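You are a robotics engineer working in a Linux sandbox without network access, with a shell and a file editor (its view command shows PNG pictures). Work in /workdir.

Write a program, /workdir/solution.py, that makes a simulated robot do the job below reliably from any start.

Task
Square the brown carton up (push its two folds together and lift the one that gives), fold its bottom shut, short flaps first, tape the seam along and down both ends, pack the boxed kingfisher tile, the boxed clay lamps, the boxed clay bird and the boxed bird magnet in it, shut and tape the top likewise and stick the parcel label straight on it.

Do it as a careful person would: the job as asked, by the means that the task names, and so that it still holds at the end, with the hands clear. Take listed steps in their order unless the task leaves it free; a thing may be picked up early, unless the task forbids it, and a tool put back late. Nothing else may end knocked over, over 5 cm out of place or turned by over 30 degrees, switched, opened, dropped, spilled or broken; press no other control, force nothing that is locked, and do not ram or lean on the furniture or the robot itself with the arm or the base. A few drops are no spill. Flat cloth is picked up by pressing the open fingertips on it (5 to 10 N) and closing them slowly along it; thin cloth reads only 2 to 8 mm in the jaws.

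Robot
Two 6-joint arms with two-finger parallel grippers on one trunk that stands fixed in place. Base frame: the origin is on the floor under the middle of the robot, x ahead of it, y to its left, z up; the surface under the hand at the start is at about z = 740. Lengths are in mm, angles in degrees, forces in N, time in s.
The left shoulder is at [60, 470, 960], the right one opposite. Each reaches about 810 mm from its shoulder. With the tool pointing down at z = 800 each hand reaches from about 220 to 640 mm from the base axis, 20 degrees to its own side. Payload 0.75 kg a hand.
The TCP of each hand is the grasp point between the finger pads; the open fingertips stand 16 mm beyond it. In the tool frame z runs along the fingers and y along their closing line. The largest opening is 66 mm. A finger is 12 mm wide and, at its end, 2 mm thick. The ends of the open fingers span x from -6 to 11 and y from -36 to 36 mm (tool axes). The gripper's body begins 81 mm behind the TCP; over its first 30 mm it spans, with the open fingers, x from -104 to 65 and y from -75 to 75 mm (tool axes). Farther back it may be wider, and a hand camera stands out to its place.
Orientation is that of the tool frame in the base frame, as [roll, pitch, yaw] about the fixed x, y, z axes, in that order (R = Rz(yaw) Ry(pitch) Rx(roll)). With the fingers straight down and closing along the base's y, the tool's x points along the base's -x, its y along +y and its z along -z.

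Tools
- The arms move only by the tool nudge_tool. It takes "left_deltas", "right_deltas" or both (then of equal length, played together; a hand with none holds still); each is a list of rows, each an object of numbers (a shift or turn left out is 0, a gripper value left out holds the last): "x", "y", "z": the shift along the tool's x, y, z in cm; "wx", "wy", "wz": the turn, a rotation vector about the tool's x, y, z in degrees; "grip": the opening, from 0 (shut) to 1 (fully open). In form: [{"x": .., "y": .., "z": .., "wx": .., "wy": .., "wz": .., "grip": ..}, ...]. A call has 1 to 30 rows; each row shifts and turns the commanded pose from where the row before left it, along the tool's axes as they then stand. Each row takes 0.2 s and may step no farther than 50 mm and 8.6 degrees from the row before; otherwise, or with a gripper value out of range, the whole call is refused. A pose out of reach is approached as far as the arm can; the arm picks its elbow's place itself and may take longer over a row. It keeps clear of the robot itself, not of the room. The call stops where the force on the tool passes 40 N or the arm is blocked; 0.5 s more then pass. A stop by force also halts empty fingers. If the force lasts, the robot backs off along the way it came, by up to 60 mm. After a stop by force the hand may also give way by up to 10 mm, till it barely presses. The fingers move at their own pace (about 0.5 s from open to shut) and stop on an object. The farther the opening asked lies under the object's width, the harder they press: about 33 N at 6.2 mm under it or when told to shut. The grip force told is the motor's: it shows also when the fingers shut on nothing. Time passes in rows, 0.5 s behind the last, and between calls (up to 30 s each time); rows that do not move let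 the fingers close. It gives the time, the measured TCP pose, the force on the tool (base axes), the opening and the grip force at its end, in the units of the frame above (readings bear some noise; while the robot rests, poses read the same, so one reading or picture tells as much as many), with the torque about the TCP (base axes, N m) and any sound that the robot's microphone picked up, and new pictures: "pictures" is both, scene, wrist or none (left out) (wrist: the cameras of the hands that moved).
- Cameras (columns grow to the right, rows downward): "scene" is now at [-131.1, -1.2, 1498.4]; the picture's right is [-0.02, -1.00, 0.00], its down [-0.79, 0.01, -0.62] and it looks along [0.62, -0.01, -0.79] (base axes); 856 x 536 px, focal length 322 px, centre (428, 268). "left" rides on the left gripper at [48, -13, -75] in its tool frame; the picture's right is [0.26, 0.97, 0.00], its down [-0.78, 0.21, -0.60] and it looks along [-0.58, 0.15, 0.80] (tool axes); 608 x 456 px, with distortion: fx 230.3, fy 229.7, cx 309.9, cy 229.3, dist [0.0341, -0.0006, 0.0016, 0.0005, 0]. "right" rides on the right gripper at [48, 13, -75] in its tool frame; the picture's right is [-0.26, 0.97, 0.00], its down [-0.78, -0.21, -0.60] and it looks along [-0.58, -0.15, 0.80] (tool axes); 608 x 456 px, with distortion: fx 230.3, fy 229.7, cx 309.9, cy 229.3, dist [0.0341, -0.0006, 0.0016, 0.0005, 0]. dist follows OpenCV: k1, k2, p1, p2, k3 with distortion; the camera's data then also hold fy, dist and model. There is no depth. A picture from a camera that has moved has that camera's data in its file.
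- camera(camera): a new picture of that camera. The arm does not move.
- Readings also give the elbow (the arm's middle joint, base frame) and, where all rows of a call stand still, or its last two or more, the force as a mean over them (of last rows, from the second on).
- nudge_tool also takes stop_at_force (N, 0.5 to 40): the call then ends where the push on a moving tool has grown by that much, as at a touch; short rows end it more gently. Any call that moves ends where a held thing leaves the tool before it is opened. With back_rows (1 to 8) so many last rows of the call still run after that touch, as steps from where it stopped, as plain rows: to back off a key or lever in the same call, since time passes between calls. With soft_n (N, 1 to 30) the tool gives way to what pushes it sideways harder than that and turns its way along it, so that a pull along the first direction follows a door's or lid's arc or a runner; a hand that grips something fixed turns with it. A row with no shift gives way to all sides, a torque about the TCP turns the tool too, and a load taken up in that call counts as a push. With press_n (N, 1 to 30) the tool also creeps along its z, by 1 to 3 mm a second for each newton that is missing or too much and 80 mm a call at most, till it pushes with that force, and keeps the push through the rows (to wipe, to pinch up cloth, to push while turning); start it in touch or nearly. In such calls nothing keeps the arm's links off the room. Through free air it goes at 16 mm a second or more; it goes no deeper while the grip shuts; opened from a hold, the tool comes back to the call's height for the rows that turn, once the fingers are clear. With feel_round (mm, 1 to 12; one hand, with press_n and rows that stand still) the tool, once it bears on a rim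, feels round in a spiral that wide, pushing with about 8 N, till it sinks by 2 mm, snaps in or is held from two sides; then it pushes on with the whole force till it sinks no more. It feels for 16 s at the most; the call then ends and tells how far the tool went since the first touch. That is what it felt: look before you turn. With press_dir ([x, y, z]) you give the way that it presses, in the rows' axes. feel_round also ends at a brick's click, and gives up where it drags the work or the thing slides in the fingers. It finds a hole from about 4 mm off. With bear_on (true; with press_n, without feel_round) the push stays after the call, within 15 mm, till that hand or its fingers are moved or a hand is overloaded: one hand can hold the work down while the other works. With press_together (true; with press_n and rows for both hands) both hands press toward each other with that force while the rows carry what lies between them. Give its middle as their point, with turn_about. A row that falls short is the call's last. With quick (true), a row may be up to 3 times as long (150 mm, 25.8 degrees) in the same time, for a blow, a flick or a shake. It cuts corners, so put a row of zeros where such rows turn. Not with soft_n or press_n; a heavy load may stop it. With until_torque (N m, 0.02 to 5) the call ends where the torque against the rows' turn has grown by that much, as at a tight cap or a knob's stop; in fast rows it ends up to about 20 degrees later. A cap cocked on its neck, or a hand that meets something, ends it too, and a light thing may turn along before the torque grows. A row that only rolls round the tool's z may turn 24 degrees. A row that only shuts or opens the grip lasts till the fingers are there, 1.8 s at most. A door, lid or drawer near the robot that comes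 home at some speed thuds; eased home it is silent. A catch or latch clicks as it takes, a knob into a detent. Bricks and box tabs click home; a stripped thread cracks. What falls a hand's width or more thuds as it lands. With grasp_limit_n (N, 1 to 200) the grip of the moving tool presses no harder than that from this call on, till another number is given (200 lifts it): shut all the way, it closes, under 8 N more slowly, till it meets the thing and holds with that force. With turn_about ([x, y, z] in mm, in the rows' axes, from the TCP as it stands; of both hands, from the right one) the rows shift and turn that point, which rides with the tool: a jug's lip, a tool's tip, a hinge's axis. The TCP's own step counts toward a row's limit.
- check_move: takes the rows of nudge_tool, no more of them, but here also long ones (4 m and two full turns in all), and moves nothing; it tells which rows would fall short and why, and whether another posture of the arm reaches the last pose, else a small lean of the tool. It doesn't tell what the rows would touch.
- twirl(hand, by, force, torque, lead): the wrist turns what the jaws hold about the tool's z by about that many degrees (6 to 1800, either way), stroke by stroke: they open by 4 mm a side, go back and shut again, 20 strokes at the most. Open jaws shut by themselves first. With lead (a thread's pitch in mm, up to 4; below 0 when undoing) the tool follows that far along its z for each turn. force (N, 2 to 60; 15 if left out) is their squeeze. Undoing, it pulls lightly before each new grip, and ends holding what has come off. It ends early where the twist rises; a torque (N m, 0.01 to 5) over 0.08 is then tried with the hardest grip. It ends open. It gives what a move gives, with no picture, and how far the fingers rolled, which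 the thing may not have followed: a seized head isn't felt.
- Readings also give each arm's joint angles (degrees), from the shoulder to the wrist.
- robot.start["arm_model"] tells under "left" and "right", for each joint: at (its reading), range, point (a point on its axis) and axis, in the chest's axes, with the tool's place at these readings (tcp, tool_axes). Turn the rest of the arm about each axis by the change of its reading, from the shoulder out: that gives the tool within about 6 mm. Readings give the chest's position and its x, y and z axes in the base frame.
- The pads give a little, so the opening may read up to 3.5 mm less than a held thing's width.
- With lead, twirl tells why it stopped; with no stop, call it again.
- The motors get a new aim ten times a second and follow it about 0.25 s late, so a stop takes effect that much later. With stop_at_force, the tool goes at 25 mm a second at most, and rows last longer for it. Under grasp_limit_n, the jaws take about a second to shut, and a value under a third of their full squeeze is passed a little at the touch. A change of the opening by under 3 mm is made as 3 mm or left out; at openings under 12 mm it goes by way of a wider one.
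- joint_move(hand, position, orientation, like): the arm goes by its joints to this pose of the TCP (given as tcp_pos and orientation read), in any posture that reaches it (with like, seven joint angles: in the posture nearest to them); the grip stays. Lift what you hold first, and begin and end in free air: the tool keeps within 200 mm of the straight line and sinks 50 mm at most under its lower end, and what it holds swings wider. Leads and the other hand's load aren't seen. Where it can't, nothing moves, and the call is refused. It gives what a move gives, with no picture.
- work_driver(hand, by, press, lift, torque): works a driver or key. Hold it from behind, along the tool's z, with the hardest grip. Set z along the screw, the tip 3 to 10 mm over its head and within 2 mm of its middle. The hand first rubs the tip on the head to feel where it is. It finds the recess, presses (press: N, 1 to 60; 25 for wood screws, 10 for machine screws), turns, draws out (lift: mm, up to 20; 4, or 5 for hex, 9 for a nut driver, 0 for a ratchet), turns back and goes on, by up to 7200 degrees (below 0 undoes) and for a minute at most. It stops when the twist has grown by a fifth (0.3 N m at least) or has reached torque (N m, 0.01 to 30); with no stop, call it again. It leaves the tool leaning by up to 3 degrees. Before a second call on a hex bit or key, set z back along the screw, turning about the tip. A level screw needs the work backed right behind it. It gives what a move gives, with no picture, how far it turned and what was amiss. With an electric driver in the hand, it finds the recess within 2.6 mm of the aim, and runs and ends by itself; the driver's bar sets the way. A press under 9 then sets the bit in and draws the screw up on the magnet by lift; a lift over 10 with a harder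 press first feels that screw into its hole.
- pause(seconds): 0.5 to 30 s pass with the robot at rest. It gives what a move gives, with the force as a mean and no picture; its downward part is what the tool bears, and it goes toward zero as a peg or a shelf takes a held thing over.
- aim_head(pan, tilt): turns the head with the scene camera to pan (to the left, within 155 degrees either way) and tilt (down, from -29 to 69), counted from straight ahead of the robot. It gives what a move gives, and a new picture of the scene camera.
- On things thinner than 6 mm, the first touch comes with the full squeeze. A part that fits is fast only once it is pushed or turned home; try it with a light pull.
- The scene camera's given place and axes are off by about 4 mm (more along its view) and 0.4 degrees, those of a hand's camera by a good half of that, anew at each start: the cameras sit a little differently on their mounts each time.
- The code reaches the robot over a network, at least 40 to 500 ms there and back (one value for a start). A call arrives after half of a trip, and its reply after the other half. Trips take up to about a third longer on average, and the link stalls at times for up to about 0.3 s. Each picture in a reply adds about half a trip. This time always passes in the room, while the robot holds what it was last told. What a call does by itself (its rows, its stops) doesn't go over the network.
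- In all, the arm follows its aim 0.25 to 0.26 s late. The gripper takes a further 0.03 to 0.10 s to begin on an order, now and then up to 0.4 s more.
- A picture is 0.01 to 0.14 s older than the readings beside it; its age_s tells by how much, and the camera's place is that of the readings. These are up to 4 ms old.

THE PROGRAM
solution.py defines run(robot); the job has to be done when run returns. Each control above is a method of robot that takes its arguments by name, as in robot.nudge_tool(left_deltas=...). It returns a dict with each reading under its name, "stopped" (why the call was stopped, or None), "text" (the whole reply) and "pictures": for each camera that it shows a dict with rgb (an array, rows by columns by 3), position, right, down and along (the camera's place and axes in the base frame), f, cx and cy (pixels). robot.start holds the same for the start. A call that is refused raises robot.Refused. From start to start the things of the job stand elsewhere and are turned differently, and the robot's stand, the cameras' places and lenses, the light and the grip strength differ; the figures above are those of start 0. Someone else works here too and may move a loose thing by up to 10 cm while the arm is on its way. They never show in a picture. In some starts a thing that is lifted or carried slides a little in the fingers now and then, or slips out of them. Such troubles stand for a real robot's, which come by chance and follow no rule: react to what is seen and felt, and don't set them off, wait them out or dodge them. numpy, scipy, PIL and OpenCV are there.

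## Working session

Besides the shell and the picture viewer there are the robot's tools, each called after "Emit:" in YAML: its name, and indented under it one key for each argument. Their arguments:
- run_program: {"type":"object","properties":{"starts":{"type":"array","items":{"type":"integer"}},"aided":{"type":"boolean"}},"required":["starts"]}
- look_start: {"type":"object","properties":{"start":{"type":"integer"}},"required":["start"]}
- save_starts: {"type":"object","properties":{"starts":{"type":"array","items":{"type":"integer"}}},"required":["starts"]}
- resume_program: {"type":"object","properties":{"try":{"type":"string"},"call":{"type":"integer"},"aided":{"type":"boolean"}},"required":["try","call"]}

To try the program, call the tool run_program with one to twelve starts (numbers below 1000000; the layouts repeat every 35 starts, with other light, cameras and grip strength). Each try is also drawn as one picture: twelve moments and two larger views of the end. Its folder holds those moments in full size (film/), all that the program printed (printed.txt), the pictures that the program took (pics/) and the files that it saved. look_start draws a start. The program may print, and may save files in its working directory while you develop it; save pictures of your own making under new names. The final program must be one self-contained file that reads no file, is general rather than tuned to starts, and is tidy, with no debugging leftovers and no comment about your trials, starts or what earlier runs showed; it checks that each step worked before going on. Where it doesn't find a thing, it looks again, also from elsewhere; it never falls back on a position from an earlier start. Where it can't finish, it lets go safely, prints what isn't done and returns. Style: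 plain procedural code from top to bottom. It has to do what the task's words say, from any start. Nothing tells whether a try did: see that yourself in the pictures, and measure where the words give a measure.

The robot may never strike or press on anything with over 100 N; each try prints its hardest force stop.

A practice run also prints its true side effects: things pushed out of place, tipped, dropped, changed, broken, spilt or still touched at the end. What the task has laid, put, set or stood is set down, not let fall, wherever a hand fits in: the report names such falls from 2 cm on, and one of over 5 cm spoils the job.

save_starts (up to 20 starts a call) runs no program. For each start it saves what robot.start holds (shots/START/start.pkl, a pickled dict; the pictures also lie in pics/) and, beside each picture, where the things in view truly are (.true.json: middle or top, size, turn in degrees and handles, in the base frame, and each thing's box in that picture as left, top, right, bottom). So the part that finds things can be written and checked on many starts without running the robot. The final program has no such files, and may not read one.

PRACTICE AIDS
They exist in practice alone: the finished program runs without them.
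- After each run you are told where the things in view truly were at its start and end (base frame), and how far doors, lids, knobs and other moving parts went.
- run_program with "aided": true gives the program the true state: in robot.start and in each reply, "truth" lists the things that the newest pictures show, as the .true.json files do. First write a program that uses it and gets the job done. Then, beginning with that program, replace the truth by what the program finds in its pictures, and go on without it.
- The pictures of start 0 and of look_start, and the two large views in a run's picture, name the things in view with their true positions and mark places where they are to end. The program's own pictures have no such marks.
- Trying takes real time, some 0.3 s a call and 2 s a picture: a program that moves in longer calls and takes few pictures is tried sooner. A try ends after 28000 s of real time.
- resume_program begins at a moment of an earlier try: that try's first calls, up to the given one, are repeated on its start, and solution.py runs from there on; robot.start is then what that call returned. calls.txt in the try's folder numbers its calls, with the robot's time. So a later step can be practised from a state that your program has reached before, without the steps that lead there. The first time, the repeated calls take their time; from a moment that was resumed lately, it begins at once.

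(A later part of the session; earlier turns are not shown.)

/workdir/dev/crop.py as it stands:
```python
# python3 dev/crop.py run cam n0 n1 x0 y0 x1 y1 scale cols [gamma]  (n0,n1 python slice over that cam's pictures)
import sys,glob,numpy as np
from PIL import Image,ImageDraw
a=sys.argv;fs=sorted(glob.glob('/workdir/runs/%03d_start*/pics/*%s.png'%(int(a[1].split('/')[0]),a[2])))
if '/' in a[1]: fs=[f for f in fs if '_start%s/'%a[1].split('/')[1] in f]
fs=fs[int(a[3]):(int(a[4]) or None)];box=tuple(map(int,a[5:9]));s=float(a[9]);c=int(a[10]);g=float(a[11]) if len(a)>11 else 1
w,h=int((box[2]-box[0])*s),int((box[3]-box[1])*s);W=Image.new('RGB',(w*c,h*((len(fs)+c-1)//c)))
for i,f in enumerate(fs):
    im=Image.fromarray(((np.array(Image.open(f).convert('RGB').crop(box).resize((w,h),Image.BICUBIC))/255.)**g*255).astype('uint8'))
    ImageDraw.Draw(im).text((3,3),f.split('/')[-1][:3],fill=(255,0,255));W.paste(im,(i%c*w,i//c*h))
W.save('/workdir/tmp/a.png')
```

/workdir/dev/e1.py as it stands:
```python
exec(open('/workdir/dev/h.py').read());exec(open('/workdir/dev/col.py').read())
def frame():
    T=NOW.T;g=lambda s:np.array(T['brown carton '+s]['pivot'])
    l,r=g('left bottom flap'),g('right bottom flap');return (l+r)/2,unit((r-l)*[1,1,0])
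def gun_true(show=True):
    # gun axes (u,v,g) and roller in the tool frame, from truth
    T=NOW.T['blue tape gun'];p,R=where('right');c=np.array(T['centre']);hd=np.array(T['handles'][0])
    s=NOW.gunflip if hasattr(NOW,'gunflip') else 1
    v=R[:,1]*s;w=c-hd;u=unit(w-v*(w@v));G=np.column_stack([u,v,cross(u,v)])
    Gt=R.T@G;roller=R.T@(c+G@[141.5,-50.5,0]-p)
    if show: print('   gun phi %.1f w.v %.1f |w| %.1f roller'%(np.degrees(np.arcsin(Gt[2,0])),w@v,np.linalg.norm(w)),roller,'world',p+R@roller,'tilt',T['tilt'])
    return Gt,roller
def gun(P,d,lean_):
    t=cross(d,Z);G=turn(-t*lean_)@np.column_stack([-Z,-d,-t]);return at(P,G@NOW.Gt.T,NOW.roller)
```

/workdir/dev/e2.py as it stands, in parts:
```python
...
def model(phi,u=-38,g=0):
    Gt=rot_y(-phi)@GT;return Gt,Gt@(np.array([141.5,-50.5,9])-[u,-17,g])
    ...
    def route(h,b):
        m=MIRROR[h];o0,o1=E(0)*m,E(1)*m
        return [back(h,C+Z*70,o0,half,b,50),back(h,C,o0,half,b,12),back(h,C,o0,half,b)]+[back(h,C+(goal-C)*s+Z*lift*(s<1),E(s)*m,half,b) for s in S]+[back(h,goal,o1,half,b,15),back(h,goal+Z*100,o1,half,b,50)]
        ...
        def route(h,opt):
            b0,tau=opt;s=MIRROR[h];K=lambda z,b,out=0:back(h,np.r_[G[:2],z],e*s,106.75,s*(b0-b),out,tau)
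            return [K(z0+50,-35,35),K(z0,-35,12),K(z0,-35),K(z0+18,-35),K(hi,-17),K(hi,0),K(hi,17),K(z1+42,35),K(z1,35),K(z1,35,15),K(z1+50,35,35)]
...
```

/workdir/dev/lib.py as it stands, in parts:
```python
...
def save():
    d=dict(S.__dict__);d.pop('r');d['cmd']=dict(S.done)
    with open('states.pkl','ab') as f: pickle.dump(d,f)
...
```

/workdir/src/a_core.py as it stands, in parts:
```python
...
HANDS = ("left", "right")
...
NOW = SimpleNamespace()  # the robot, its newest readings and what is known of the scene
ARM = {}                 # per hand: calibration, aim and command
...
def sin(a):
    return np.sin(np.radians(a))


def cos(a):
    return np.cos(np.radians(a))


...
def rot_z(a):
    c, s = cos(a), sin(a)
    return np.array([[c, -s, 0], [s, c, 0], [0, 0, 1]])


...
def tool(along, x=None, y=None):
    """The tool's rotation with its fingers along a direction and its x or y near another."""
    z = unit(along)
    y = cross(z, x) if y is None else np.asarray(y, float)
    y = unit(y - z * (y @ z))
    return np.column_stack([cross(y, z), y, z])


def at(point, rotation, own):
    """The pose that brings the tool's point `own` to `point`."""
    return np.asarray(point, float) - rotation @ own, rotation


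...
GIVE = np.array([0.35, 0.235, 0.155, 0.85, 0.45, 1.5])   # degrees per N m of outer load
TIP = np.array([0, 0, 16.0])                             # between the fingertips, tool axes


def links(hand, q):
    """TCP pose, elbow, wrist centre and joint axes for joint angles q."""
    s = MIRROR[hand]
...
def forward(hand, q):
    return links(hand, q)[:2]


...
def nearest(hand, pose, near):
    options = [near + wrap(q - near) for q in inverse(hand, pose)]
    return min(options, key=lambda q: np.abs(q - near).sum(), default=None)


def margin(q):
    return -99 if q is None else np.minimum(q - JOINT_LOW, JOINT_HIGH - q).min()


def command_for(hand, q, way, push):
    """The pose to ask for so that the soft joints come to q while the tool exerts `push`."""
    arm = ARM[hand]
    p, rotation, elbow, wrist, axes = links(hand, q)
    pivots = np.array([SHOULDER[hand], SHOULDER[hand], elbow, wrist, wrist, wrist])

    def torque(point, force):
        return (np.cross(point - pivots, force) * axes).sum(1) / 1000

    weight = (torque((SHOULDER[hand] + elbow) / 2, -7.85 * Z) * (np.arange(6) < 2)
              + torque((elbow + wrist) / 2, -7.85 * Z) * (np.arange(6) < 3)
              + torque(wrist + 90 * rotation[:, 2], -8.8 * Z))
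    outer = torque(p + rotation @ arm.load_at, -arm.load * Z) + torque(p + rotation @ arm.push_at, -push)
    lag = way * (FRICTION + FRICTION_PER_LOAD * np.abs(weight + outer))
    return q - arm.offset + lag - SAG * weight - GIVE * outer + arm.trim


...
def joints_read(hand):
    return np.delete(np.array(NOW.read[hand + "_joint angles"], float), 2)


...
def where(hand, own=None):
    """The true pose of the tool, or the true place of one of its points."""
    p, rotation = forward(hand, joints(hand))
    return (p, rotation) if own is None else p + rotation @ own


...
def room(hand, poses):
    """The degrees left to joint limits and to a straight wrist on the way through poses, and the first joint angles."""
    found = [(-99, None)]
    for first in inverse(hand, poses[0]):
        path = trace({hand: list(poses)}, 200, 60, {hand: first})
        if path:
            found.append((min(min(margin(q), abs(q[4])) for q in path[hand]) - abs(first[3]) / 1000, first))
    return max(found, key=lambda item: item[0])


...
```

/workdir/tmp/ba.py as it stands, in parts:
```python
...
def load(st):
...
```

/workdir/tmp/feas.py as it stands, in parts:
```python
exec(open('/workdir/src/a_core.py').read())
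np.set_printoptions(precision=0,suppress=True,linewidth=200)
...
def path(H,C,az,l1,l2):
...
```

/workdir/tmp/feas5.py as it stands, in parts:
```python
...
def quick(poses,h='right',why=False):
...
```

```bash
cd /workdir && cut -c1-200 runs/063_start1/printed.txt | head -12; python3 dev/crop.py 63 scene 0 0 230 130 550 380 .95 4
```

```text
{'left': (np.float64(40.65935530324679), array([28.9,  9.6, 96.2, 26. , 70.8,  3.9])), 'right': (np.float64(29.78453018272977), array([ 51. ,  -7.2, 116.8,  12.4,  47.7,  61.5]))}
382 LOOK s bB=90.2 bW=90.8 fB=90.1 lB=89.9 lT=142.8 lW=89.2 rB=89.8 rT=143.4 rW=89.2 C [396   3 792] yaw -107 tilt 90
[-4.3  1.9  3.1] [-0.2 -0.9  2.4] [-2.8 -3.6  5. ] [0.8 4.4 4.6]
385 LOOK s bT=-53.9 bW=90.8 fT=-53 lB=89.8 lT=86.2 lW=89.2 rB=89.8 rT=86.9 rW=89.2 C [396   3 792] yaw -107 tilt 90
== CK 385 short t 663.8
left (20, 45) (np.float64(25.898820655159845), array([ 39.9,  39.4,  61.9,  40.8,  52.4, -65.1]))
right (20, 45) (np.float64(15.797686986716542), array([ 73.3,  15.8, 101.3,  36.2,  23.8, -48. ]))
389 LOOK s bB=90.1 bT=35.6 bW=90.8 fB=90.1 fT=36 lB=89.8 lT=86.4 lW=89.2 rB=89.8 rT=86.8 rW=89.2 C [397   5 792] yaw -106 tilt 90
[ 4.9 -4.2  0.8] [-3.4 -2.   2. ]
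391 LOOK s bB=90.1 bT=82.9 bW=90.8 fB=90.1 fT=82.6 lB=89.8 lT=89.3 lW=89.2 rB=89.8 rT=89.3 rW=89.2 C [397   5 792] yaw -106 tilt 90
[ 1.8 -1.9  6.5] [-0.9  0.2  5.9]
394 LOOK s bB=90.1 bT=45.2 bW=90.8 fB=90.1 fT=45.8 lB=89.8 lT=87.3 lW=89.2 rB=89.8 rT=87.2 rW=89.2 C [397   5 792] yaw -106 tilt 90
```

View /workdir/tmp/a.png

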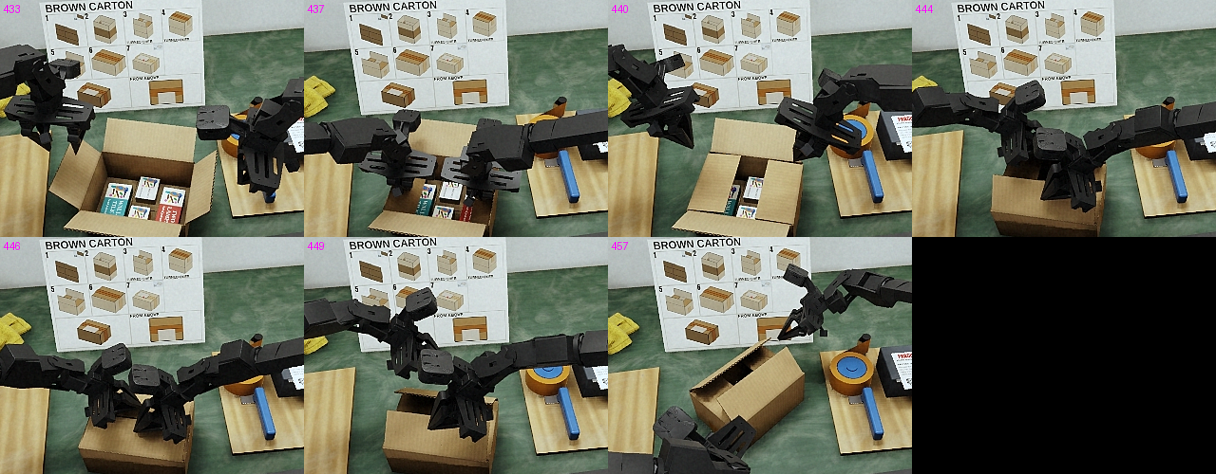

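```bash
cd /workdir
grep -l "label feeder" runs/*/pics/*.json shots/*/pics/*.true.json 2>/dev/null | head -3; python3 - <<'E'
import pickle,glob
f=open('/workdir/runs/063_start1/states.pkl','rb')
try:
    while True: d=pickle.load(f)
except EOFError: pass
for n,t in d[1]['T'].items():
    if 'carton ' not in n or 'leaflet' in n: print(t)
from PIL import Image
fs=sorted(glob.glob('/workdir/runs/050_start1/pics/*right.png'));print(fs)
W=Image.new('RGB',(1216,456))
for i,f in enumerate(fs[:2]): W.paste(Image.open(f),(608*i,0))
W.save('/workdir/tmp/a.png')
E
```

```text
{'name': 'brown carton', 'centre': [491.0, 67.0, 792.0], 'size': [210.0, 101.0, 4.0], 'yaw': -51.0, 'tilt': 90, 'foot_top_z': [742.0, 843.0]}
{'name': 'boxed kingfisher tile', 'centre': [339.0, 84.0, 760.0], 'size': [85.0, 54.0, 26.0], 'yaw': 165.0, 'tilt': 0, 'foot_top_z': [747.0, 773.0]}
{'name': 'boxed clay lamps', 'centre': [471.0, -35.0, 762.0], 'size': [96.0, 50.0, 30.0], 'yaw': -144.0, 'tilt': 0, 'foot_top_z': [747.0, 777.0]}
{'name': 'boxed clay bird', 'centre': [281.0, 38.0, 762.0], 'size': [62.0, 42.0, 36.0], 'yaw': 163.0, 'tilt': 0, 'foot_top_z': [743.0, 780.0]}
{'name': 'boxed bird magnet', 'centre': [366.0, 12.0, 755.0], 'size': [58.0, 46.0, 22.0], 'yaw': 163.0, 'tilt': 0, 'foot_top_z': [743.0, 766.0]}
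{'name': 'parcel label', 'centre': [429.0, -378.0, 827.0], 'size': [76.0, 114.0, 0.0], 'yaw': -92.0, 'tilt': 0, 'foot_top_z': [826.0, 828.0]}
{'name': 'order ware board', 'centre': [430.0, 384.0, 746.0], 'size': [270.0, 320.0, 12.0], 'yaw': -88.0, 'tilt': 0, 'foot_top_z': [740.0, 752.0]}
{'name': 'blue tape gun', 'centre': [438.0, -248.0, 781.0], 'size': [307.0, 125.0, 58.0], 'yaw': -3.0, 'tilt': 0, 'foot_top_z': [752.0, 810.0], 'handles': [[344.0, -261.0, 781.0]]}
{'name': 'packing ware board', 'centre': [427.0, -312.0, 746.0], 'size': [270.0, 320.0, 12.0], 'yaw': -92.0, 'tilt': 0, 'foot_top_z': [740.0, 752.0]}
{'name': 'label feeder', 'centre': [455.0, -379.0, 789.0], 'size': [120.0, 118.0, 75.0], 'yaw': -92.0, 'tilt': 0, 'foot_top_z': [752.0, 827.0]}
{'name': 'yellow kingfisher t-shirt', 'centre': [723.0, 449.0, 772.0], 'corners': [[622.0, 500.0, 744.0], [770.0, 332.0, 748.0], [822.0, 405.0, 742.0], [652.0, 549.0, 744.0]], 'top_z': 851.0, 'own_corners': [[644.0, 445.0, 741.0], [716.0, 453.0, 741.0], [772.0, 351.0, 741.0], [668.0, 526.0, 741.0]], 'lies_open': 0.2, 'neck': [807.0, 427.0, 745.0]}
{'name': 'carton leaflet', 'centre': [745.0, 32.0, 873.0], 'size': [420.0, 193.0, 265.0], 'yaw': -93.0, 'tilt': 0, 'foot_top_z': [740.0, 1005.0]}
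['/workdir/runs/050_start1/pics/185_right.png', '/workdir/runs/050_start1/pics/191_right.png', '/workdir/runs/050_start1/pics/194_right.png']
```

View /workdir/tmp/a.png

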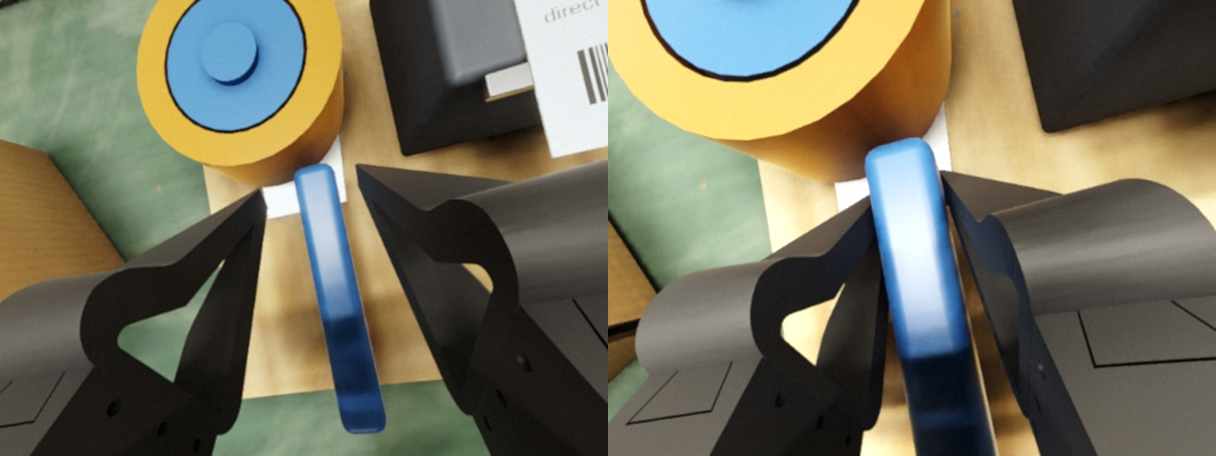

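```bash
cd /workdir && python3 - <<'E'
from PIL import Image
import glob
W=Image.new('RGB',(1300,520))
f=sorted(glob.glob('runs/063_start1/pics/*scene.png'))[1]
W.paste(Image.open(f).crop((270,110,450,220)).resize((720,440),Image.LANCZOS),(0,0))
im=Image.open('runs/063_start1/film.png');print(im.size)
W.paste(im.crop((130,680,480,940)).resize((560,416),Image.LANCZOS),(730,0))
W.save('tmp/a.png')
E
```

```text
(1280, 1000)
```

View /workdir/tmp/a.png

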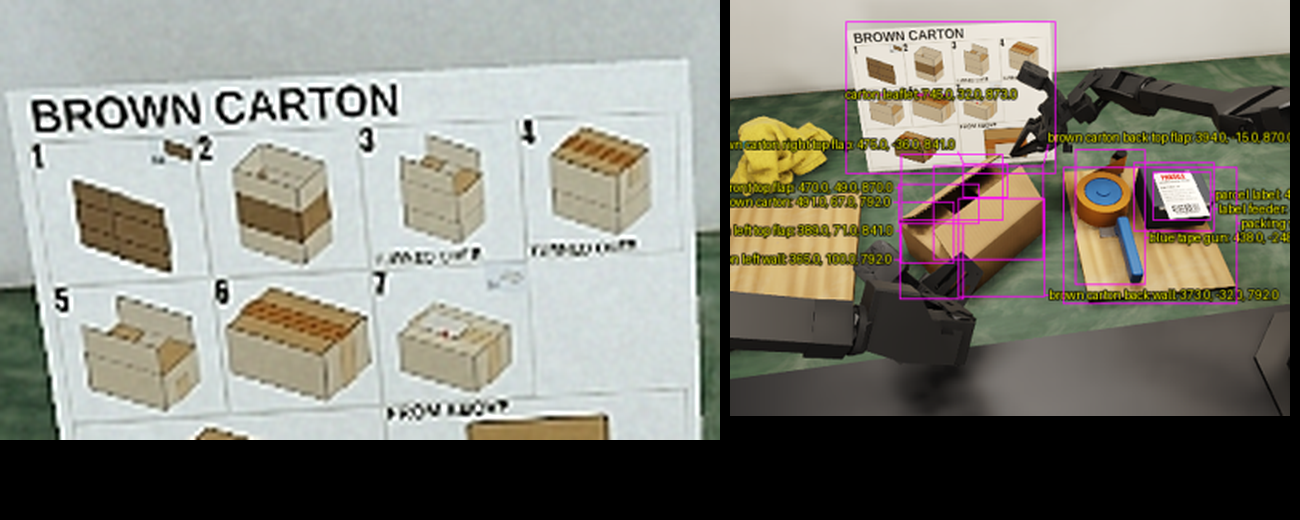

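```bash
cd /workdir && python3 - <<'E'
from PIL import Image
import glob
W=Image.new('RGB',(1300,440))
f=sorted(glob.glob('runs/061_start1/pics/*scene.png'))[3]
W.paste(Image.open(f).crop((280,190,440,250)).resize((800,300),Image.LANCZOS),(0,0))
f=sorted(glob.glob('runs/060_start1/pics/*right.png'))[-1]
W.paste(Image.open(f).rotate(180).crop((430,190,608,400)).resize((373,440),Image.LANCZOS),(830,0))
W.save('tmp/a.png')
E
grep -h -i "goal" -r shots/1/pics/*.json start0/pics/*.json | head -c 600
```

```text
(no output)
```

View /workdir/tmp/a.png

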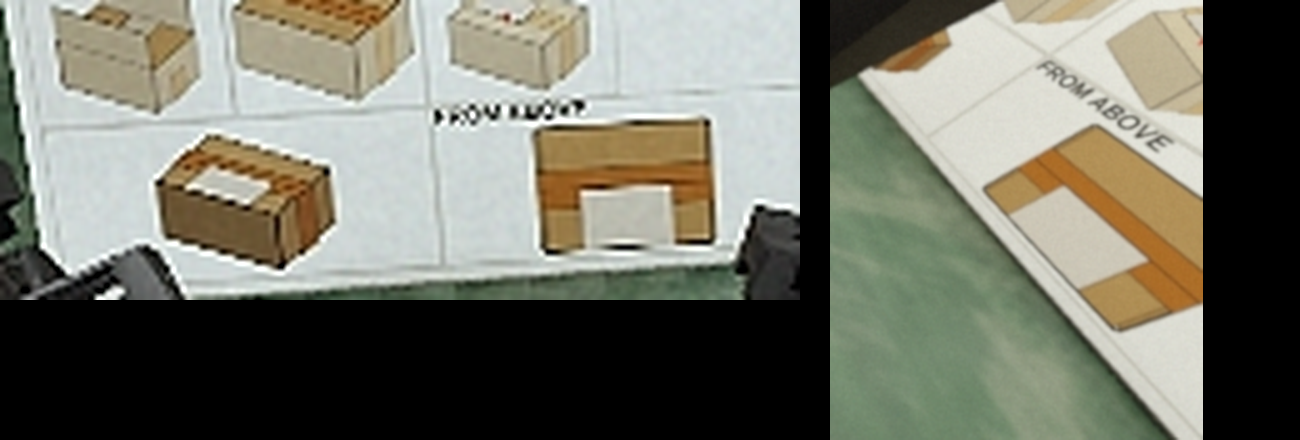

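```bash
cd /workdir && python3 - <<'E'
s=open('src/a_core.py').read()
s=s.replace('''def command_for(hand, q, way, push):''','''def headroom(hand, q):
    """How far the gripper's body, its cameras and the wrist stay clear of the robot's platform."""
    p, rotation = forward(hand, q)
    points = p + BODY[:, :3] @ rotation.T
    ahead, above = points[:, 0] - PLATFORM[0], points[:, 2] - PLATFORM[1]
    return (np.hypot(np.maximum(ahead, 0), np.maximum(above, 0)) + np.minimum(np.maximum(ahead, above), 0) - BODY[:, 3]).min()


def command_for(hand, q, way, push):''')
s=s.replace('''TIP = np.array([0, 0, 16.0])                             # between the fingertips, tool axes
''','''TIP = np.array([0, 0, 16.0])                             # between the fingertips, tool axes
PLATFORM = (175.0, 833.0)                                # its front edge and its top
BODY = np.array([[-5, y, -95, 30] for y in (-55, 0, 55)]  # balls that cover the hand: x, y, z, radius
                + [[-88, 0, -122, 32], [52, 0, -87, 24], [0, 0, -150, 40], [0, 0, -200, 45]], float)
''')
s=s.replace("found.append((min(min(margin(q), abs(q[4])) for q in path[hand]) - abs(first[3]) / 1000, first))",
"spare = min(min(margin(q), abs(q[4]), headroom(hand, q)) for q in path[hand] + [first])\n            found.append((spare - abs(first[3]) / 1000, first))")
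open('src/a_core.py','w').write(s)
E
cat > tmp/c2.py <<'E'
exec(open('/workdir/dev/e2.py').read())
for h in HANDS: ARM[h]=SimpleNamespace(offset=np.zeros(6))
f=open('/workdir/runs/063_start1/states.pkl','rb')
try:
    while True:
        n,d,A=pickle.load(f)
        if n>=396:
            NOW.read=d['read'];print(n,[(h,round(headroom(h,joints_read(h))),where(h)[0].round()) for h in HANDS])
except EOFError: pass
# top taping headroom
exec(open('/workdir/tmp/feas5.py').read().split("if __name__")[0])
NOW.Gt,NOW.roller=model(2)
for xy in((385,55),(385,0),(410,55),(410,0)):
  for az in(140,145,150,155):
    R=route(np.r_[xy,845],az,-30,-15,55);m,q=room('right',R);hs=[]
    if q is None: print(xy,az,'no');continue
    for p in R: q=nearest('right',p,q);hs.append(round(headroom('right',q)))
    print(xy,az,round(m),quick(R,why=True),hs,quick(route(np.r_[xy,919],az,-30,-15,55),why=True))
# label pick
for p in(25,35,45):
  for xy,az in(((360,-480),-12),((360,-270),3),((460,-490),5),((445,-270),-3),((400,-380),0)):
    o=rot_z(az)@X;out=[]
    for s in(1,-1):
        Rr=tool(o*cos(p)-Z*sin(p),y=s*Z);R=[at(np.r_[xy,827]-o*k+Z*z,Rr,TIP) for k,z in((45,60),(35,10),(0,0),(70,25),(70,120))]
        m,q=room('right',R);out.append((round(m),None if q is None else q.round()))
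    print(p,xy,out)
E
python3 tmp/c2.py
```

```text
396 [('left', 95, array([357., 186., 872.])), ('right', 32, array([ 265., -126.,  870.]))]
397 [('left', 67, array([346., 151., 801.])), ('right', -14, array([ 271., -104.,  824.]))]
398 [('left', 68, array([345., 142., 803.])), ('right', -14, array([ 273., -100.,  824.]))]
399 [('left', 69, array([347., 138., 805.])), ('right', -13, array([ 273., -100.,  824.]))]
400 [('left', -5, array([288.,  90., 803.])), ('right', 202, array([461., -63., 815.]))]
401 [('left', 70, array([241.,  91., 907.])), ('right', 299, array([519., -72., 901.]))]
402 [('left', 70, array([241.,  91., 907.])), ('right', 299, array([519., -72., 901.]))]
402 [('left', 70, array([241.,  91., 907.])), ('right', 299, array([519., -72., 901.]))]
(385, 55) 140 15 (np.float64(14.78606135211065), '2@7') [261, 249, 269, 254, 201, 162, 72, 27, 82, 148] (np.float64(22.274880771878088), '2@7')
(385, 55) 145 20 (np.float64(19.91726034094239), '2@7') [286, 273, 292, 271, 212, 166, 72, 27, 81, 148] (np.float64(22.309055868753397), 's@4')
(385, 55) 150 22 (np.float64(22.097807740697945), '2@0') [310, 297, 314, 289, 224, 172, 72, 27, 80, 147] (np.float64(22.172339398306754), 's@5')
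(385, 55) 155 17 (np.float64(17.025764836423733), '2@0') [334, 320, 337, 307, 236, 176, 72, 27, 80, 147] (np.float64(21.481675712188462), 's@9')
(385, 0) 140 24 (np.float64(24.297867591011467), '2@7') [261, 249, 269, 254, 201, 162, 72, 27, 82, 148] (np.float64(26.19979377182363), 's@4')
(385, 0) 145 27 (np.float64(28.23145492305663), '2@7') [286, 273, 292, 271, 212, 166, 72, 27, 81, 148] (np.float64(26.061050525662814), 's@4')
(385, 0) 150 26 (np.float64(25.700747324354936), '2@0') [310, 297, 314, 289, 224, 172, 72, 27, 80, 147] (np.float64(26.36854995109954), 's@5')
(385, 0) 155 21 (np.float64(21.19842906691933), '2@0') [334, 320, 337, 307, 236, 176, 72, 27, 80, 147] (np.float64(24.148684502959973), 's@9')
(410, 55) 140 15 (np.float64(14.582592014514972), '2@7') [284, 272, 291, 273, 217, 172, 72, 27, 93, 156] (np.float64(21.263246197841802), 's@4')
(410, 55) 145 20 (np.float64(19.739602874585202), '2@7') [309, 297, 314, 291, 229, 177, 72, 27, 91, 155] (np.float64(20.812989147799534), 's@4')
(410, 55) 150 18 (np.float64(18.10137131193744), '2@0') [334, 321, 337, 310, 241, 184, 72, 27, 91, 155] (np.float64(21.057639275909253), 's@5')
(410, 55) 155 12 (np.float64(12.18351891555298), '2@0') [358, 344, 360, 328, 255, 191, 72, 27, 90, 155] (np.float64(19.047662839969774), '2@0')
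(410, 0) 140 24 (np.float64(24.131253423114558), '2@7') [284, 272, 291, 273, 217, 172, 72, 27, 93, 156] (np.float64(25.062578576478117), 's@4')
(410, 0) 145 26 (np.float64(26.387359420919893), '2@0') [309, 297, 314, 291, 229, 177, 72, 27, 91, 155] (np.float64(24.928059231236574), 's@5')
(410, 0) 150 22 (np.float64(21.960691665934803), '2@0') [334, 321, 337, 310, 241, 184, 72, 27, 91, 155] (np.float64(24.388420718285808), 's@9')
(410, 0) 155 17 (np.float64(16.889340854389204), '2@0') [358, 344, 360, 328, 255, 191, 72, 27, 90, 155] (np.float64(22.36630615985375), 's@9')
25 (360, -480) [(-99, None), (-99, None)]
25 (360, -270) [(-14, array([ 72.,   4., 153.,  81., -59.,  65.])), (-14, array([  72.,    4.,  153.,   81.,  -59., -115.]))]
25 (460, -490) [(14, array([-14.,   0., 159., -25., -46.,  99.])), (14, array([-14.,   0., 159., -25., -46., -81.]))]
25 (445, -270) [(35, array([ 56.,  11., 141.,  74., -54.,  60.])), (35, array([  56.,   11.,  141.,   74.,  -54., -120.]))]
25 (400, -380) [(5, array([ 42.,  -4., 165.,  50., -52.,  75.])), (5, array([  42.,   -4.,  165.,   50.,  -52., -105.]))]
35 (360, -480) [(1, array([ 23., -27., 172.,  67., -31.,  49.])), (1, array([  23.,  -27.,  172., -113.,   31.,   49.]))]
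35 (360, -270) [(6, array([  67.,   -3.,  151.,  -89.,   48., -131.])), (6, array([ 67.,  -3., 151., -89.,  48.,  49.]))]
35 (460, -490) [(14, array([-12.,  -7., 155., 146.,  26., -69.])), (16, array([-12.,  -7., 155., -34., -26., -69.]))]
35 (445, -270) [(36, array([ 52.,   6., 138.,  87., -42.,  44.])), (36, array([ 52.,   6., 138., -93.,  42.,  44.]))]
35 (400, -380) [(12, array([ 37., -13., 161.,  63., -34.,  55.])), (12, array([  37.,  -13.,  161., -117.,   34.,   55.]))]
45 (360, -480) [(6, array([ 16., -31., 165., 103., -20.,   7.])), (6, array([ 16., -31., 165., -77.,  20.,   7.]))]
45 (360, -270) [(25, array([ 62.,  -8., 147., 107., -39.,  27.])), (24, array([ 62.,  -8., 147., -73.,  39.,  27.]))]
45 (460, -490) [(11, array([-10.,  -9., 148., 105.,  11., -26.])), (11, array([-10.,  -9., 148., -75., -11., -26.]))]
45 (445, -270) [(30, array([ 48.,   3., 133., 107., -35.,  21.])), (30, array([ 48.,   3., 133., -73.,  35.,  21.]))]
45 (400, -380) [(16, array([ 32., -17., 155.,  93., -22.,  21.])), (16, array([ 32., -17., 155., -87.,  22.,  21.]))]
```

```bash
cd /workdir; ls; ls src dev tmp | head -100; wc -l src/*.py dev/*.py; cat solution.py
```

```text
dev
pics
runs
shots
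solution.py
src
start0
state
tmp
dev:
__pycache__
cam.py
col.py
crop.py
e1.py
e2.py
h.py
kin.py
lib.py
sheet.py

src:
a_core.py

tmp:
a.png
b.png
ba.py
c1.py
c2.py
feas.py
feas2.py
feas3.py
feas4.py
feas5.py
feas6.py
feas7.py
fr.py
k.py
k2.py
kfit.py
lay.py
m1.pkl
m7.pkl
match.py
s1.py
s2.py
s3.py
t.py
  381 src/a_core.py
   33 dev/cam.py
   32 dev/col.py
   11 dev/crop.py
   14 dev/e1.py
  124 dev/e2.py
   46 dev/h.py
   44 dev/kin.py
  125 dev/lib.py
   22 dev/sheet.py
  832 total
exec(open('/workdir/dev/e2.py').read())
def run(robot):
    begin(robot,('062_start1',378));VERB[0]=False
    C,e=top_frame();C[2]=839
    fold_short(C,e,-39,152);ck('short')
    C,e=top_frame();C[2]=843
    fold_long(C,e,-54);ck('long')
    go(*[shifted(h,Z*30+e*MIRROR[h]*90) for h in HANDS])
    C,e=top_frame();C[2]=792
    clasp_move(C,azimuth(e),np.array([385,20,792.]),-33,lift=0,F=10);peek();print(centre())
    ck('yawed')
```

```bash
cd /workdir; cat src/a_core.py
```

```text
"""Square up a flat carton, tape its bottom, pack four boxed goods, tape its top and label it.

Lengths are in mm, angles in degrees, forces in N. A pose is (position, rotation matrix).
"""
from types import SimpleNamespace

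import cv2
import numpy as np
import scipy.sparse as sparse
from scipy.optimize import least_squares, minimize
from scipy.sparse.csgraph import connected_components
from scipy.spatial.transform import Rotation

X, Y, Z = np.eye(3)
HANDS = ("left", "right")
TABLE = 740.0
NOW = SimpleNamespace()  # the robot, its newest readings and what is known of the scene
ARM = {}                 # per hand: calibration, aim and command


class Failed(Exception):
    """A step did not work and could not be mended."""


# ---------------------------------------------------------------- geometry

def unit(v):
    v = np.asarray(v, float)
    return v / np.linalg.norm(v)


def cross(a, b):
    return np.array([a[1] * b[2] - a[2] * b[1], a[2] * b[0] - a[0] * b[2], a[0] * b[1] - a[1] * b[0]])


def sin(a):
    return np.sin(np.radians(a))


def cos(a):
    return np.cos(np.radians(a))


def wrap(a, period=360):
    return (a + period / 2) % period - period / 2


def azimuth(v):
    return np.degrees(np.arctan2(v[1], v[0]))


def rot_y(a):
    c, s = cos(a), sin(a)
    return np.array([[c, 0, s], [0, 1, 0], [-s, 0, c]])


def rot_z(a):
    c, s = cos(a), sin(a)
    return np.array([[c, -s, 0], [s, c, 0], [0, 0, 1]])


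def turn(vector):
    return Rotation.from_rotvec(vector, degrees=True).as_matrix()


def turn_of(matrix):
    return Rotation.from_matrix(matrix).as_rotvec(degrees=True)


def tool(along, x=None, y=None):
    """The tool's rotation with its fingers along a direction and its x or y near another."""
    z = unit(along)
    y = cross(z, x) if y is None else np.asarray(y, float)
    y = unit(y - z * (y @ z))
    return np.column_stack([cross(y, z), y, z])


def at(point, rotation, own):
    """The pose that brings the tool's point `own` to `point`."""
    return np.asarray(point, float) - rotation @ own, rotation


# ---------------------------------------------------------------- the arms

SHOULDER = {"left": np.array([60.0, 470, 960]), "right": np.array([60.0, -470, 960])}
MIRROR = {"left": -1, "right": 1}
UPPER_ARM, ELBOW_SET, FOREARM, WRIST_TO_TCP = 305.85, 11.23, 300.0, 199.7
JOINT_LOW = np.array([-175, -104, 18, -175, -105, -175.0])
JOINT_HIGH = np.array([175, 70, 178, 175, 126, 175.0])
FRICTION = np.array([0.12, 0.5, 0.1, 0.13, 0.12, 0.15])  # lag of each joint, degrees
FRICTION_PER_LOAD = 0.075                                # further lag per N m
SAG = np.array([0, 0.17, 0.09, 0.5, 0.25, 0])            # degrees per N m of the arm's weight
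GIVE = np.array([0.35, 0.235, 0.155, 0.85, 0.45, 1.5])   # degrees per N m of outer load
TIP = np.array([0, 0, 16.0])                             # between the fingertips, tool axes
PLATFORM = (175.0, 833.0)                                # its front edge and its top
BODY = np.array([[-5, y, -95, 30] for y in (-55, 0, 55)]  # balls that cover the hand: x, y, z, radius
                + [[-88, 0, -122, 32], [52, 0, -87, 24], [0, 0, -150, 40], [0, 0, -200, 45]], float)


def links(hand, q):
    """TCP pose, elbow, wrist centre and joint axes for joint angles q."""
    s = MIRROR[hand]
    base = rot_z(s * q[0])
    elbow = SHOULDER[hand] + base @ rot_y(q[1] + ELBOW_SET)[:, 2] * UPPER_ARM
    fore = base @ rot_y(q[1] + q[2])
    wrist = elbow + fore[:, 2] * FOREARM
    rolled = fore @ rot_z(s * q[3])
    rotation = rolled @ rot_y(q[4]) @ rot_z(s * q[5])
    axes = np.array([s * Z, base[:, 1], base[:, 1], s * fore[:, 2], rolled[:, 1], s * rotation[:, 2]])
    return wrist + rotation[:, 2] * WRIST_TO_TCP, rotation, elbow, wrist, axes


def forward(hand, q):
    return links(hand, q)[:2]


def inverse(hand, pose):
    """Both wrist postures that reach the pose; none if it is too far."""
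    s = MIRROR[hand]
    w = pose[0] - pose[1][:, 2] * WRIST_TO_TCP - SHOULDER[hand]
    c = (w @ w - UPPER_ARM ** 2 - FOREARM ** 2) / (2 * UPPER_ARM * FOREARM)
    if abs(c) > 1:
        return []
    bend = np.degrees(np.arccos(c))
    lean = np.degrees(np.arctan2(np.hypot(w[0], w[1]), w[2]) - np.arctan2(FOREARM * sin(bend), UPPER_ARM + FOREARM * c))
    m = (rot_z(azimuth(w)) @ rot_y(lean + bend)).T @ pose[1]
    q4, q5, q6 = azimuth(m[:, 2]), np.degrees(np.arccos(np.clip(m[2, 2], -1, 1))), azimuth([-m[2, 0], m[2, 1]])
    arm = [s * azimuth(w), lean - ELBOW_SET, bend + ELBOW_SET]
    return [np.array(arm + [s * q4, q5, s * q6]), np.array(arm + [s * wrap(q4 + 180), -q5, s * wrap(q6 + 180)])]


def nearest(hand, pose, near):
    options = [near + wrap(q - near) for q in inverse(hand, pose)]
    return min(options, key=lambda q: np.abs(q - near).sum(), default=None)


def margin(q):
    return -99 if q is None else np.minimum(q - JOINT_LOW, JOINT_HIGH - q).min()


def headroom(hand, q):
    """How far the gripper's body, its cameras and the wrist stay clear of the robot's platform."""
    p, rotation = forward(hand, q)
    points = p + BODY[:, :3] @ rotation.T
    ahead, above = points[:, 0] - PLATFORM[0], points[:, 2] - PLATFORM[1]
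    return (np.hypot(np.maximum(ahead, 0), np.maximum(above, 0)) + np.minimum(np.maximum(ahead, above), 0) - BODY[:, 3]).min()


def command_for(hand, q, way, push):
    """The pose to ask for so that the soft joints come to q while the tool exerts `push`."""
    arm = ARM[hand]
    p, rotation, elbow, wrist, axes = links(hand, q)
    pivots = np.array([SHOULDER[hand], SHOULDER[hand], elbow, wrist, wrist, wrist])

    def torque(point, force):
        return (np.cross(point - pivots, force) * axes).sum(1) / 1000

    weight = (torque((SHOULDER[hand] + elbow) / 2, -7.85 * Z) * (np.arange(6) < 2)
              + torque((elbow + wrist) / 2, -7.85 * Z) * (np.arange(6) < 3)
              + torque(wrist + 90 * rotation[:, 2], -8.8 * Z))
    outer = torque(p + rotation @ arm.load_at, -arm.load * Z) + torque(p + rotation @ arm.push_at, -push)
    lag = way * (FRICTION + FRICTION_PER_LOAD * np.abs(weight + outer))
    return q - arm.offset + lag - SAG * weight - GIVE * outer + arm.trim


def call(name, **arguments):
    reply = getattr(NOW.robot, name)(**arguments)
    NOW.read = {key: value for key, value in NOW.read.items() if "mean" not in key}
    NOW.read.update({key: value for key, value in reply.items() if key != "pictures"})
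    return reply


def joints_read(hand):
    return np.delete(np.array(NOW.read[hand + "_joint angles"], float), 2)


def pose_read(hand):
    rotation = Rotation.from_euler("xyz", NOW.read[hand + "_orientation"], degrees=True).as_matrix()
    return np.array(NOW.read[hand + "_tcp_pos"], float), rotation


def joints(hand):
    """The true joint angles, refined by the finer pose reading."""
    rough = joints_read(hand)
    fine = nearest(hand, pose_read(hand), rough)
    if fine is None or np.abs(fine - rough).max() > 0.5:
        fine = rough
    return fine + ARM[hand].offset


def where(hand, own=None):
    """The true pose of the tool, or the true place of one of its points."""
    p, rotation = forward(hand, joints(hand))
    return (p, rotation) if own is None else p + rotation @ own


def aim(hand):
    return forward(hand, ARM[hand].q)


def shifted(hand, by):
    p, rotation = aim(hand)
    return p + by, rotation


def force(hand):
    return np.array(NOW.read.get(hand + "_mean force") or NOW.read[hand + "_contact_force"], float)


def opening(hand):
    return NOW.read[hand + "_grip_width"]


def rebase(hand):
    """Take the place where the hand is as its aim and command, as the robot does after a stop."""
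    arm = ARM[hand]
    arm.q, arm.command = joints(hand), pose_read(hand)
    arm.way, arm.trim, arm.push, arm.adrift = np.zeros(6), np.zeros(6), np.zeros(3), True


def play(paths, grip=None, push=None, rest=2, **options):
    """Run the hands along equally long lists of joint angles. True unless the robot stopped them."""
    commands = {}
    for hand, path in paths.items():
        arm = ARM[hand]
        before, after = arm.push, np.asarray((push or {}).get(hand, arm.push), float)
        commands[hand] = [arm.command]
        for k, q in enumerate(path):
            step = q - arm.q
            arm.way = np.clip(arm.way + step / 0.1, -1, 1)
            arm.trim = arm.trim * np.exp(-np.abs(step) / 12)
            arm.q, arm.push = q, before + (after - before) * (k + 1) / len(path)
            commands[hand].append(forward(hand, command_for(hand, q, arm.way, arm.push)))
        arm.command = commands[hand][-1]
    rows = {hand: [] for hand in paths}
    for k in range(len(commands[hand]) - 1):
        steps = {h: (c[k][1].T @ (c[k + 1][0] - c[k][0]), turn_of(c[k][1].T @ c[k + 1][1])) for h, c in commands.items()}
        parts = 1 + int(max(max(np.linalg.norm(s) / 49, np.linalg.norm(w) / 8.5) for s, w in steps.values()))
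        for h, (s, w) in steps.items():
            for i in range(parts):
                values = np.r_[turn(w * i / parts).T @ s / parts / 10, w / parts]
                rows[h].append(dict(zip(("x", "y", "z", "wx", "wy", "wz"), map(float, values))))
    for hand in rows:
        rows[hand] += [{} for _ in range(rest)]
        if grip and hand in grip:
            rows[hand][0]["grip"] = float(np.clip(grip[hand] / 66, 0, 1))
    for first in range(0, len(rows[hand]), 30):
        reply = call("nudge_tool", **{h + "_deltas": r[first:first + 30] for h, r in rows.items()}, **options)
        NOW.stop = reply["stopped"] or ("short" if "out of reach" in reply["text"] else None)
        if NOW.stop:
            for h in paths:
                rebase(h)
            return False
    return True


def trace(routes, speed, spin, starts=None):
    """Joint paths that lead the hands together on straight lines through their poses; None if out of reach."""
    routes = {h: r if isinstance(r, list) else [r] for h, r in routes.items()}
    paths = {h: [starts[h] if starts else ARM[h].q] for h in routes}
    for k in range(max(map(len, routes.values()))):
        legs = {}
        for h, route in routes.items():
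            (p, rotation), goal = forward(h, paths[h][-1]), route[min(k, len(route) - 1)]
            legs[h] = p, rotation, goal[0] - p, turn_of(rotation.T @ goal[1])
        count = max(1, int(np.ceil(5 * max(max(np.linalg.norm(s) / speed, np.linalg.norm(w) / spin) for _, _, s, w in legs.values()) - 0.05)))
        for h, (p, rotation, s, w) in legs.items():
            for share in np.arange(1, count + 1) / count:
                q = nearest(h, (p + s * share, rotation @ turn(w * share)), paths[h][-1])
                if margin(q) < min(0, margin(paths[h][0])):
                    return None
                paths[h].append(q)
    return {h: path[1:] for h, path in paths.items()}


def go(left=None, right=None, speed=150, spin=35, **options):
    """Move along straight lines through a pose or a list of poses for each hand."""
    paths = trace({h: r for h, r in zip(HANDS, (left, right)) if r is not None}, speed, spin)
    if paths is None:
        raise Failed("a pose is out of reach")
    return play(paths, **options)


def posture(hand, pose):
    """The joint angles for a pose, with the forearm rolled least; None if out of reach."""
    return min((q for q in inverse(hand, pose) if margin(q) > 2), key=lambda q: abs(q[3]), default=None)


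def room(hand, poses):
    """The degrees left to joint limits and to a straight wrist on the way through poses, and the first joint angles."""
    found = [(-99, None)]
    for first in inverse(hand, poses[0]):
        path = trace({hand: list(poses)}, 200, 60, {hand: first})
        if path:
            spare = min(min(margin(q), abs(q[4]), headroom(hand, q)) for q in path[hand] + [first])
            found.append((spare - abs(first[3]) / 1000, first))
    return max(found, key=lambda item: item[0])


def roomiest(hand, options, route, enough=22):
    """The first option whose route has room enough, else the best one, with the joint angles to begin at."""
    best = (3, None, None)
    for option in options:
        spare, first = room(hand, route(option))
        if spare > best[0]:
            best = spare, option, first
        if spare >= enough:
            break
    if best[2] is None:
        raise Failed("a pose is out of reach")
    return best[1:]


def swing(left=None, right=None, **options):
    """Move by the joints, through free air, to a pose or to joint angles for each hand."""
    goals = {h: posture(h, g) if isinstance(g, tuple) else g for h, g in zip(HANDS, (left, right)) if g is not None}
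    if any(q is None for q in goals.values()):
        raise Failed("a pose is out of reach")
    count = 1
    for h, q in goals.items():
        if ARM[h].adrift:
            anchor(h, ARM[h].q)
        poses = [forward(h, ARM[h].q + (q - ARM[h].q) * share) for share in np.linspace(0, 1, 9)]
        for a, b in zip(poses, poses[1:]):
            count = max(count, 8 * np.linalg.norm(a[0] - b[0]) / 44, 8 * np.linalg.norm(turn_of(a[1].T @ b[1])) / 8)
        count = max(count, np.abs(q - ARM[h].q).max() / 11)
    shares = np.linspace(0, 1, int(np.ceil(count)) + 1)[1:]
    done = play({h: [ARM[h].q + (q - ARM[h].q) * share for share in shares] for h, q in goals.items()}, **options)
    if not done and NOW.stop != "short":
        raise Failed("a hand met something on its way")
    for h, q in goals.items():
        if not done or np.abs(joints(h) - q).max() > 12:
            anchor(h, q)


def miss(hand, own=TIP):
    """How far a point of the tool lies from its aim."""
    p, rotation = aim(hand)
    return where(hand, own) - p - rotation @ own


def settle(*hands, within=1.0, own=TIP, tries=3):
    """In free air, trim the commands till the tools are at their aims."""
    for _ in range(tries):
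        off = [h for h in hands if np.linalg.norm(miss(h, own)) > within and np.linalg.norm(force(h)) < 13]
        if not off:
            break
        for hand in off:
            arm = ARM[hand]
            rest = np.clip(arm.q - joints(hand), -1.5, 1.5)
            matters = np.abs(rest) > 0.06
            arm.way = np.where(matters, np.sign(rest), arm.way)
            arm.trim = arm.trim + rest * matters * 0.9
        play({h: [ARM[h].q] for h in off}, rest=1)


def jaws(limit=200, **widths):
    """Open or shut the grippers to so many mm, pressing no harder than the limit."""
    rows = {h + "_deltas": [{"grip": float(np.clip(w / 66, 0, 1))}, {}] for h, w in widths.items()}
    call("nudge_tool", grasp_limit_n=limit, **rows)


def anchor(hand, q):
    """Send the arm to joint angles by an absolute command, so that the command is known exactly."""
    arm = ARM[hand]
    arm.way = np.where(np.abs(q - arm.q) > 0.3, np.sign(q - arm.q), arm.way)
    arm.q, arm.trim, arm.push, arm.adrift = q, np.zeros(6), np.zeros(3), False
    asked = command_for(hand, q, arm.way, arm.push)
    arm.command = forward(hand, asked)
    angles = Rotation.from_matrix(arm.command[1]).as_euler("xyz", degrees=True)
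    reply = call("joint_move", hand=hand, position=arm.command[0].tolist(), orientation=angles.tolist(),
                 like=np.insert(asked, 2, 0).tolist())
    if reply["stopped"]:
        rebase(hand)


def wake(robot):
    NOW.robot, NOW.read = robot, {key: value for key, value in robot.start.items() if key != "pictures"}
    for hand in HANDS:
        ARM[hand] = SimpleNamespace(offset=np.zeros(6), load=0.0, load_at=np.zeros(3), push_at=TIP)
        rebase(hand)
```

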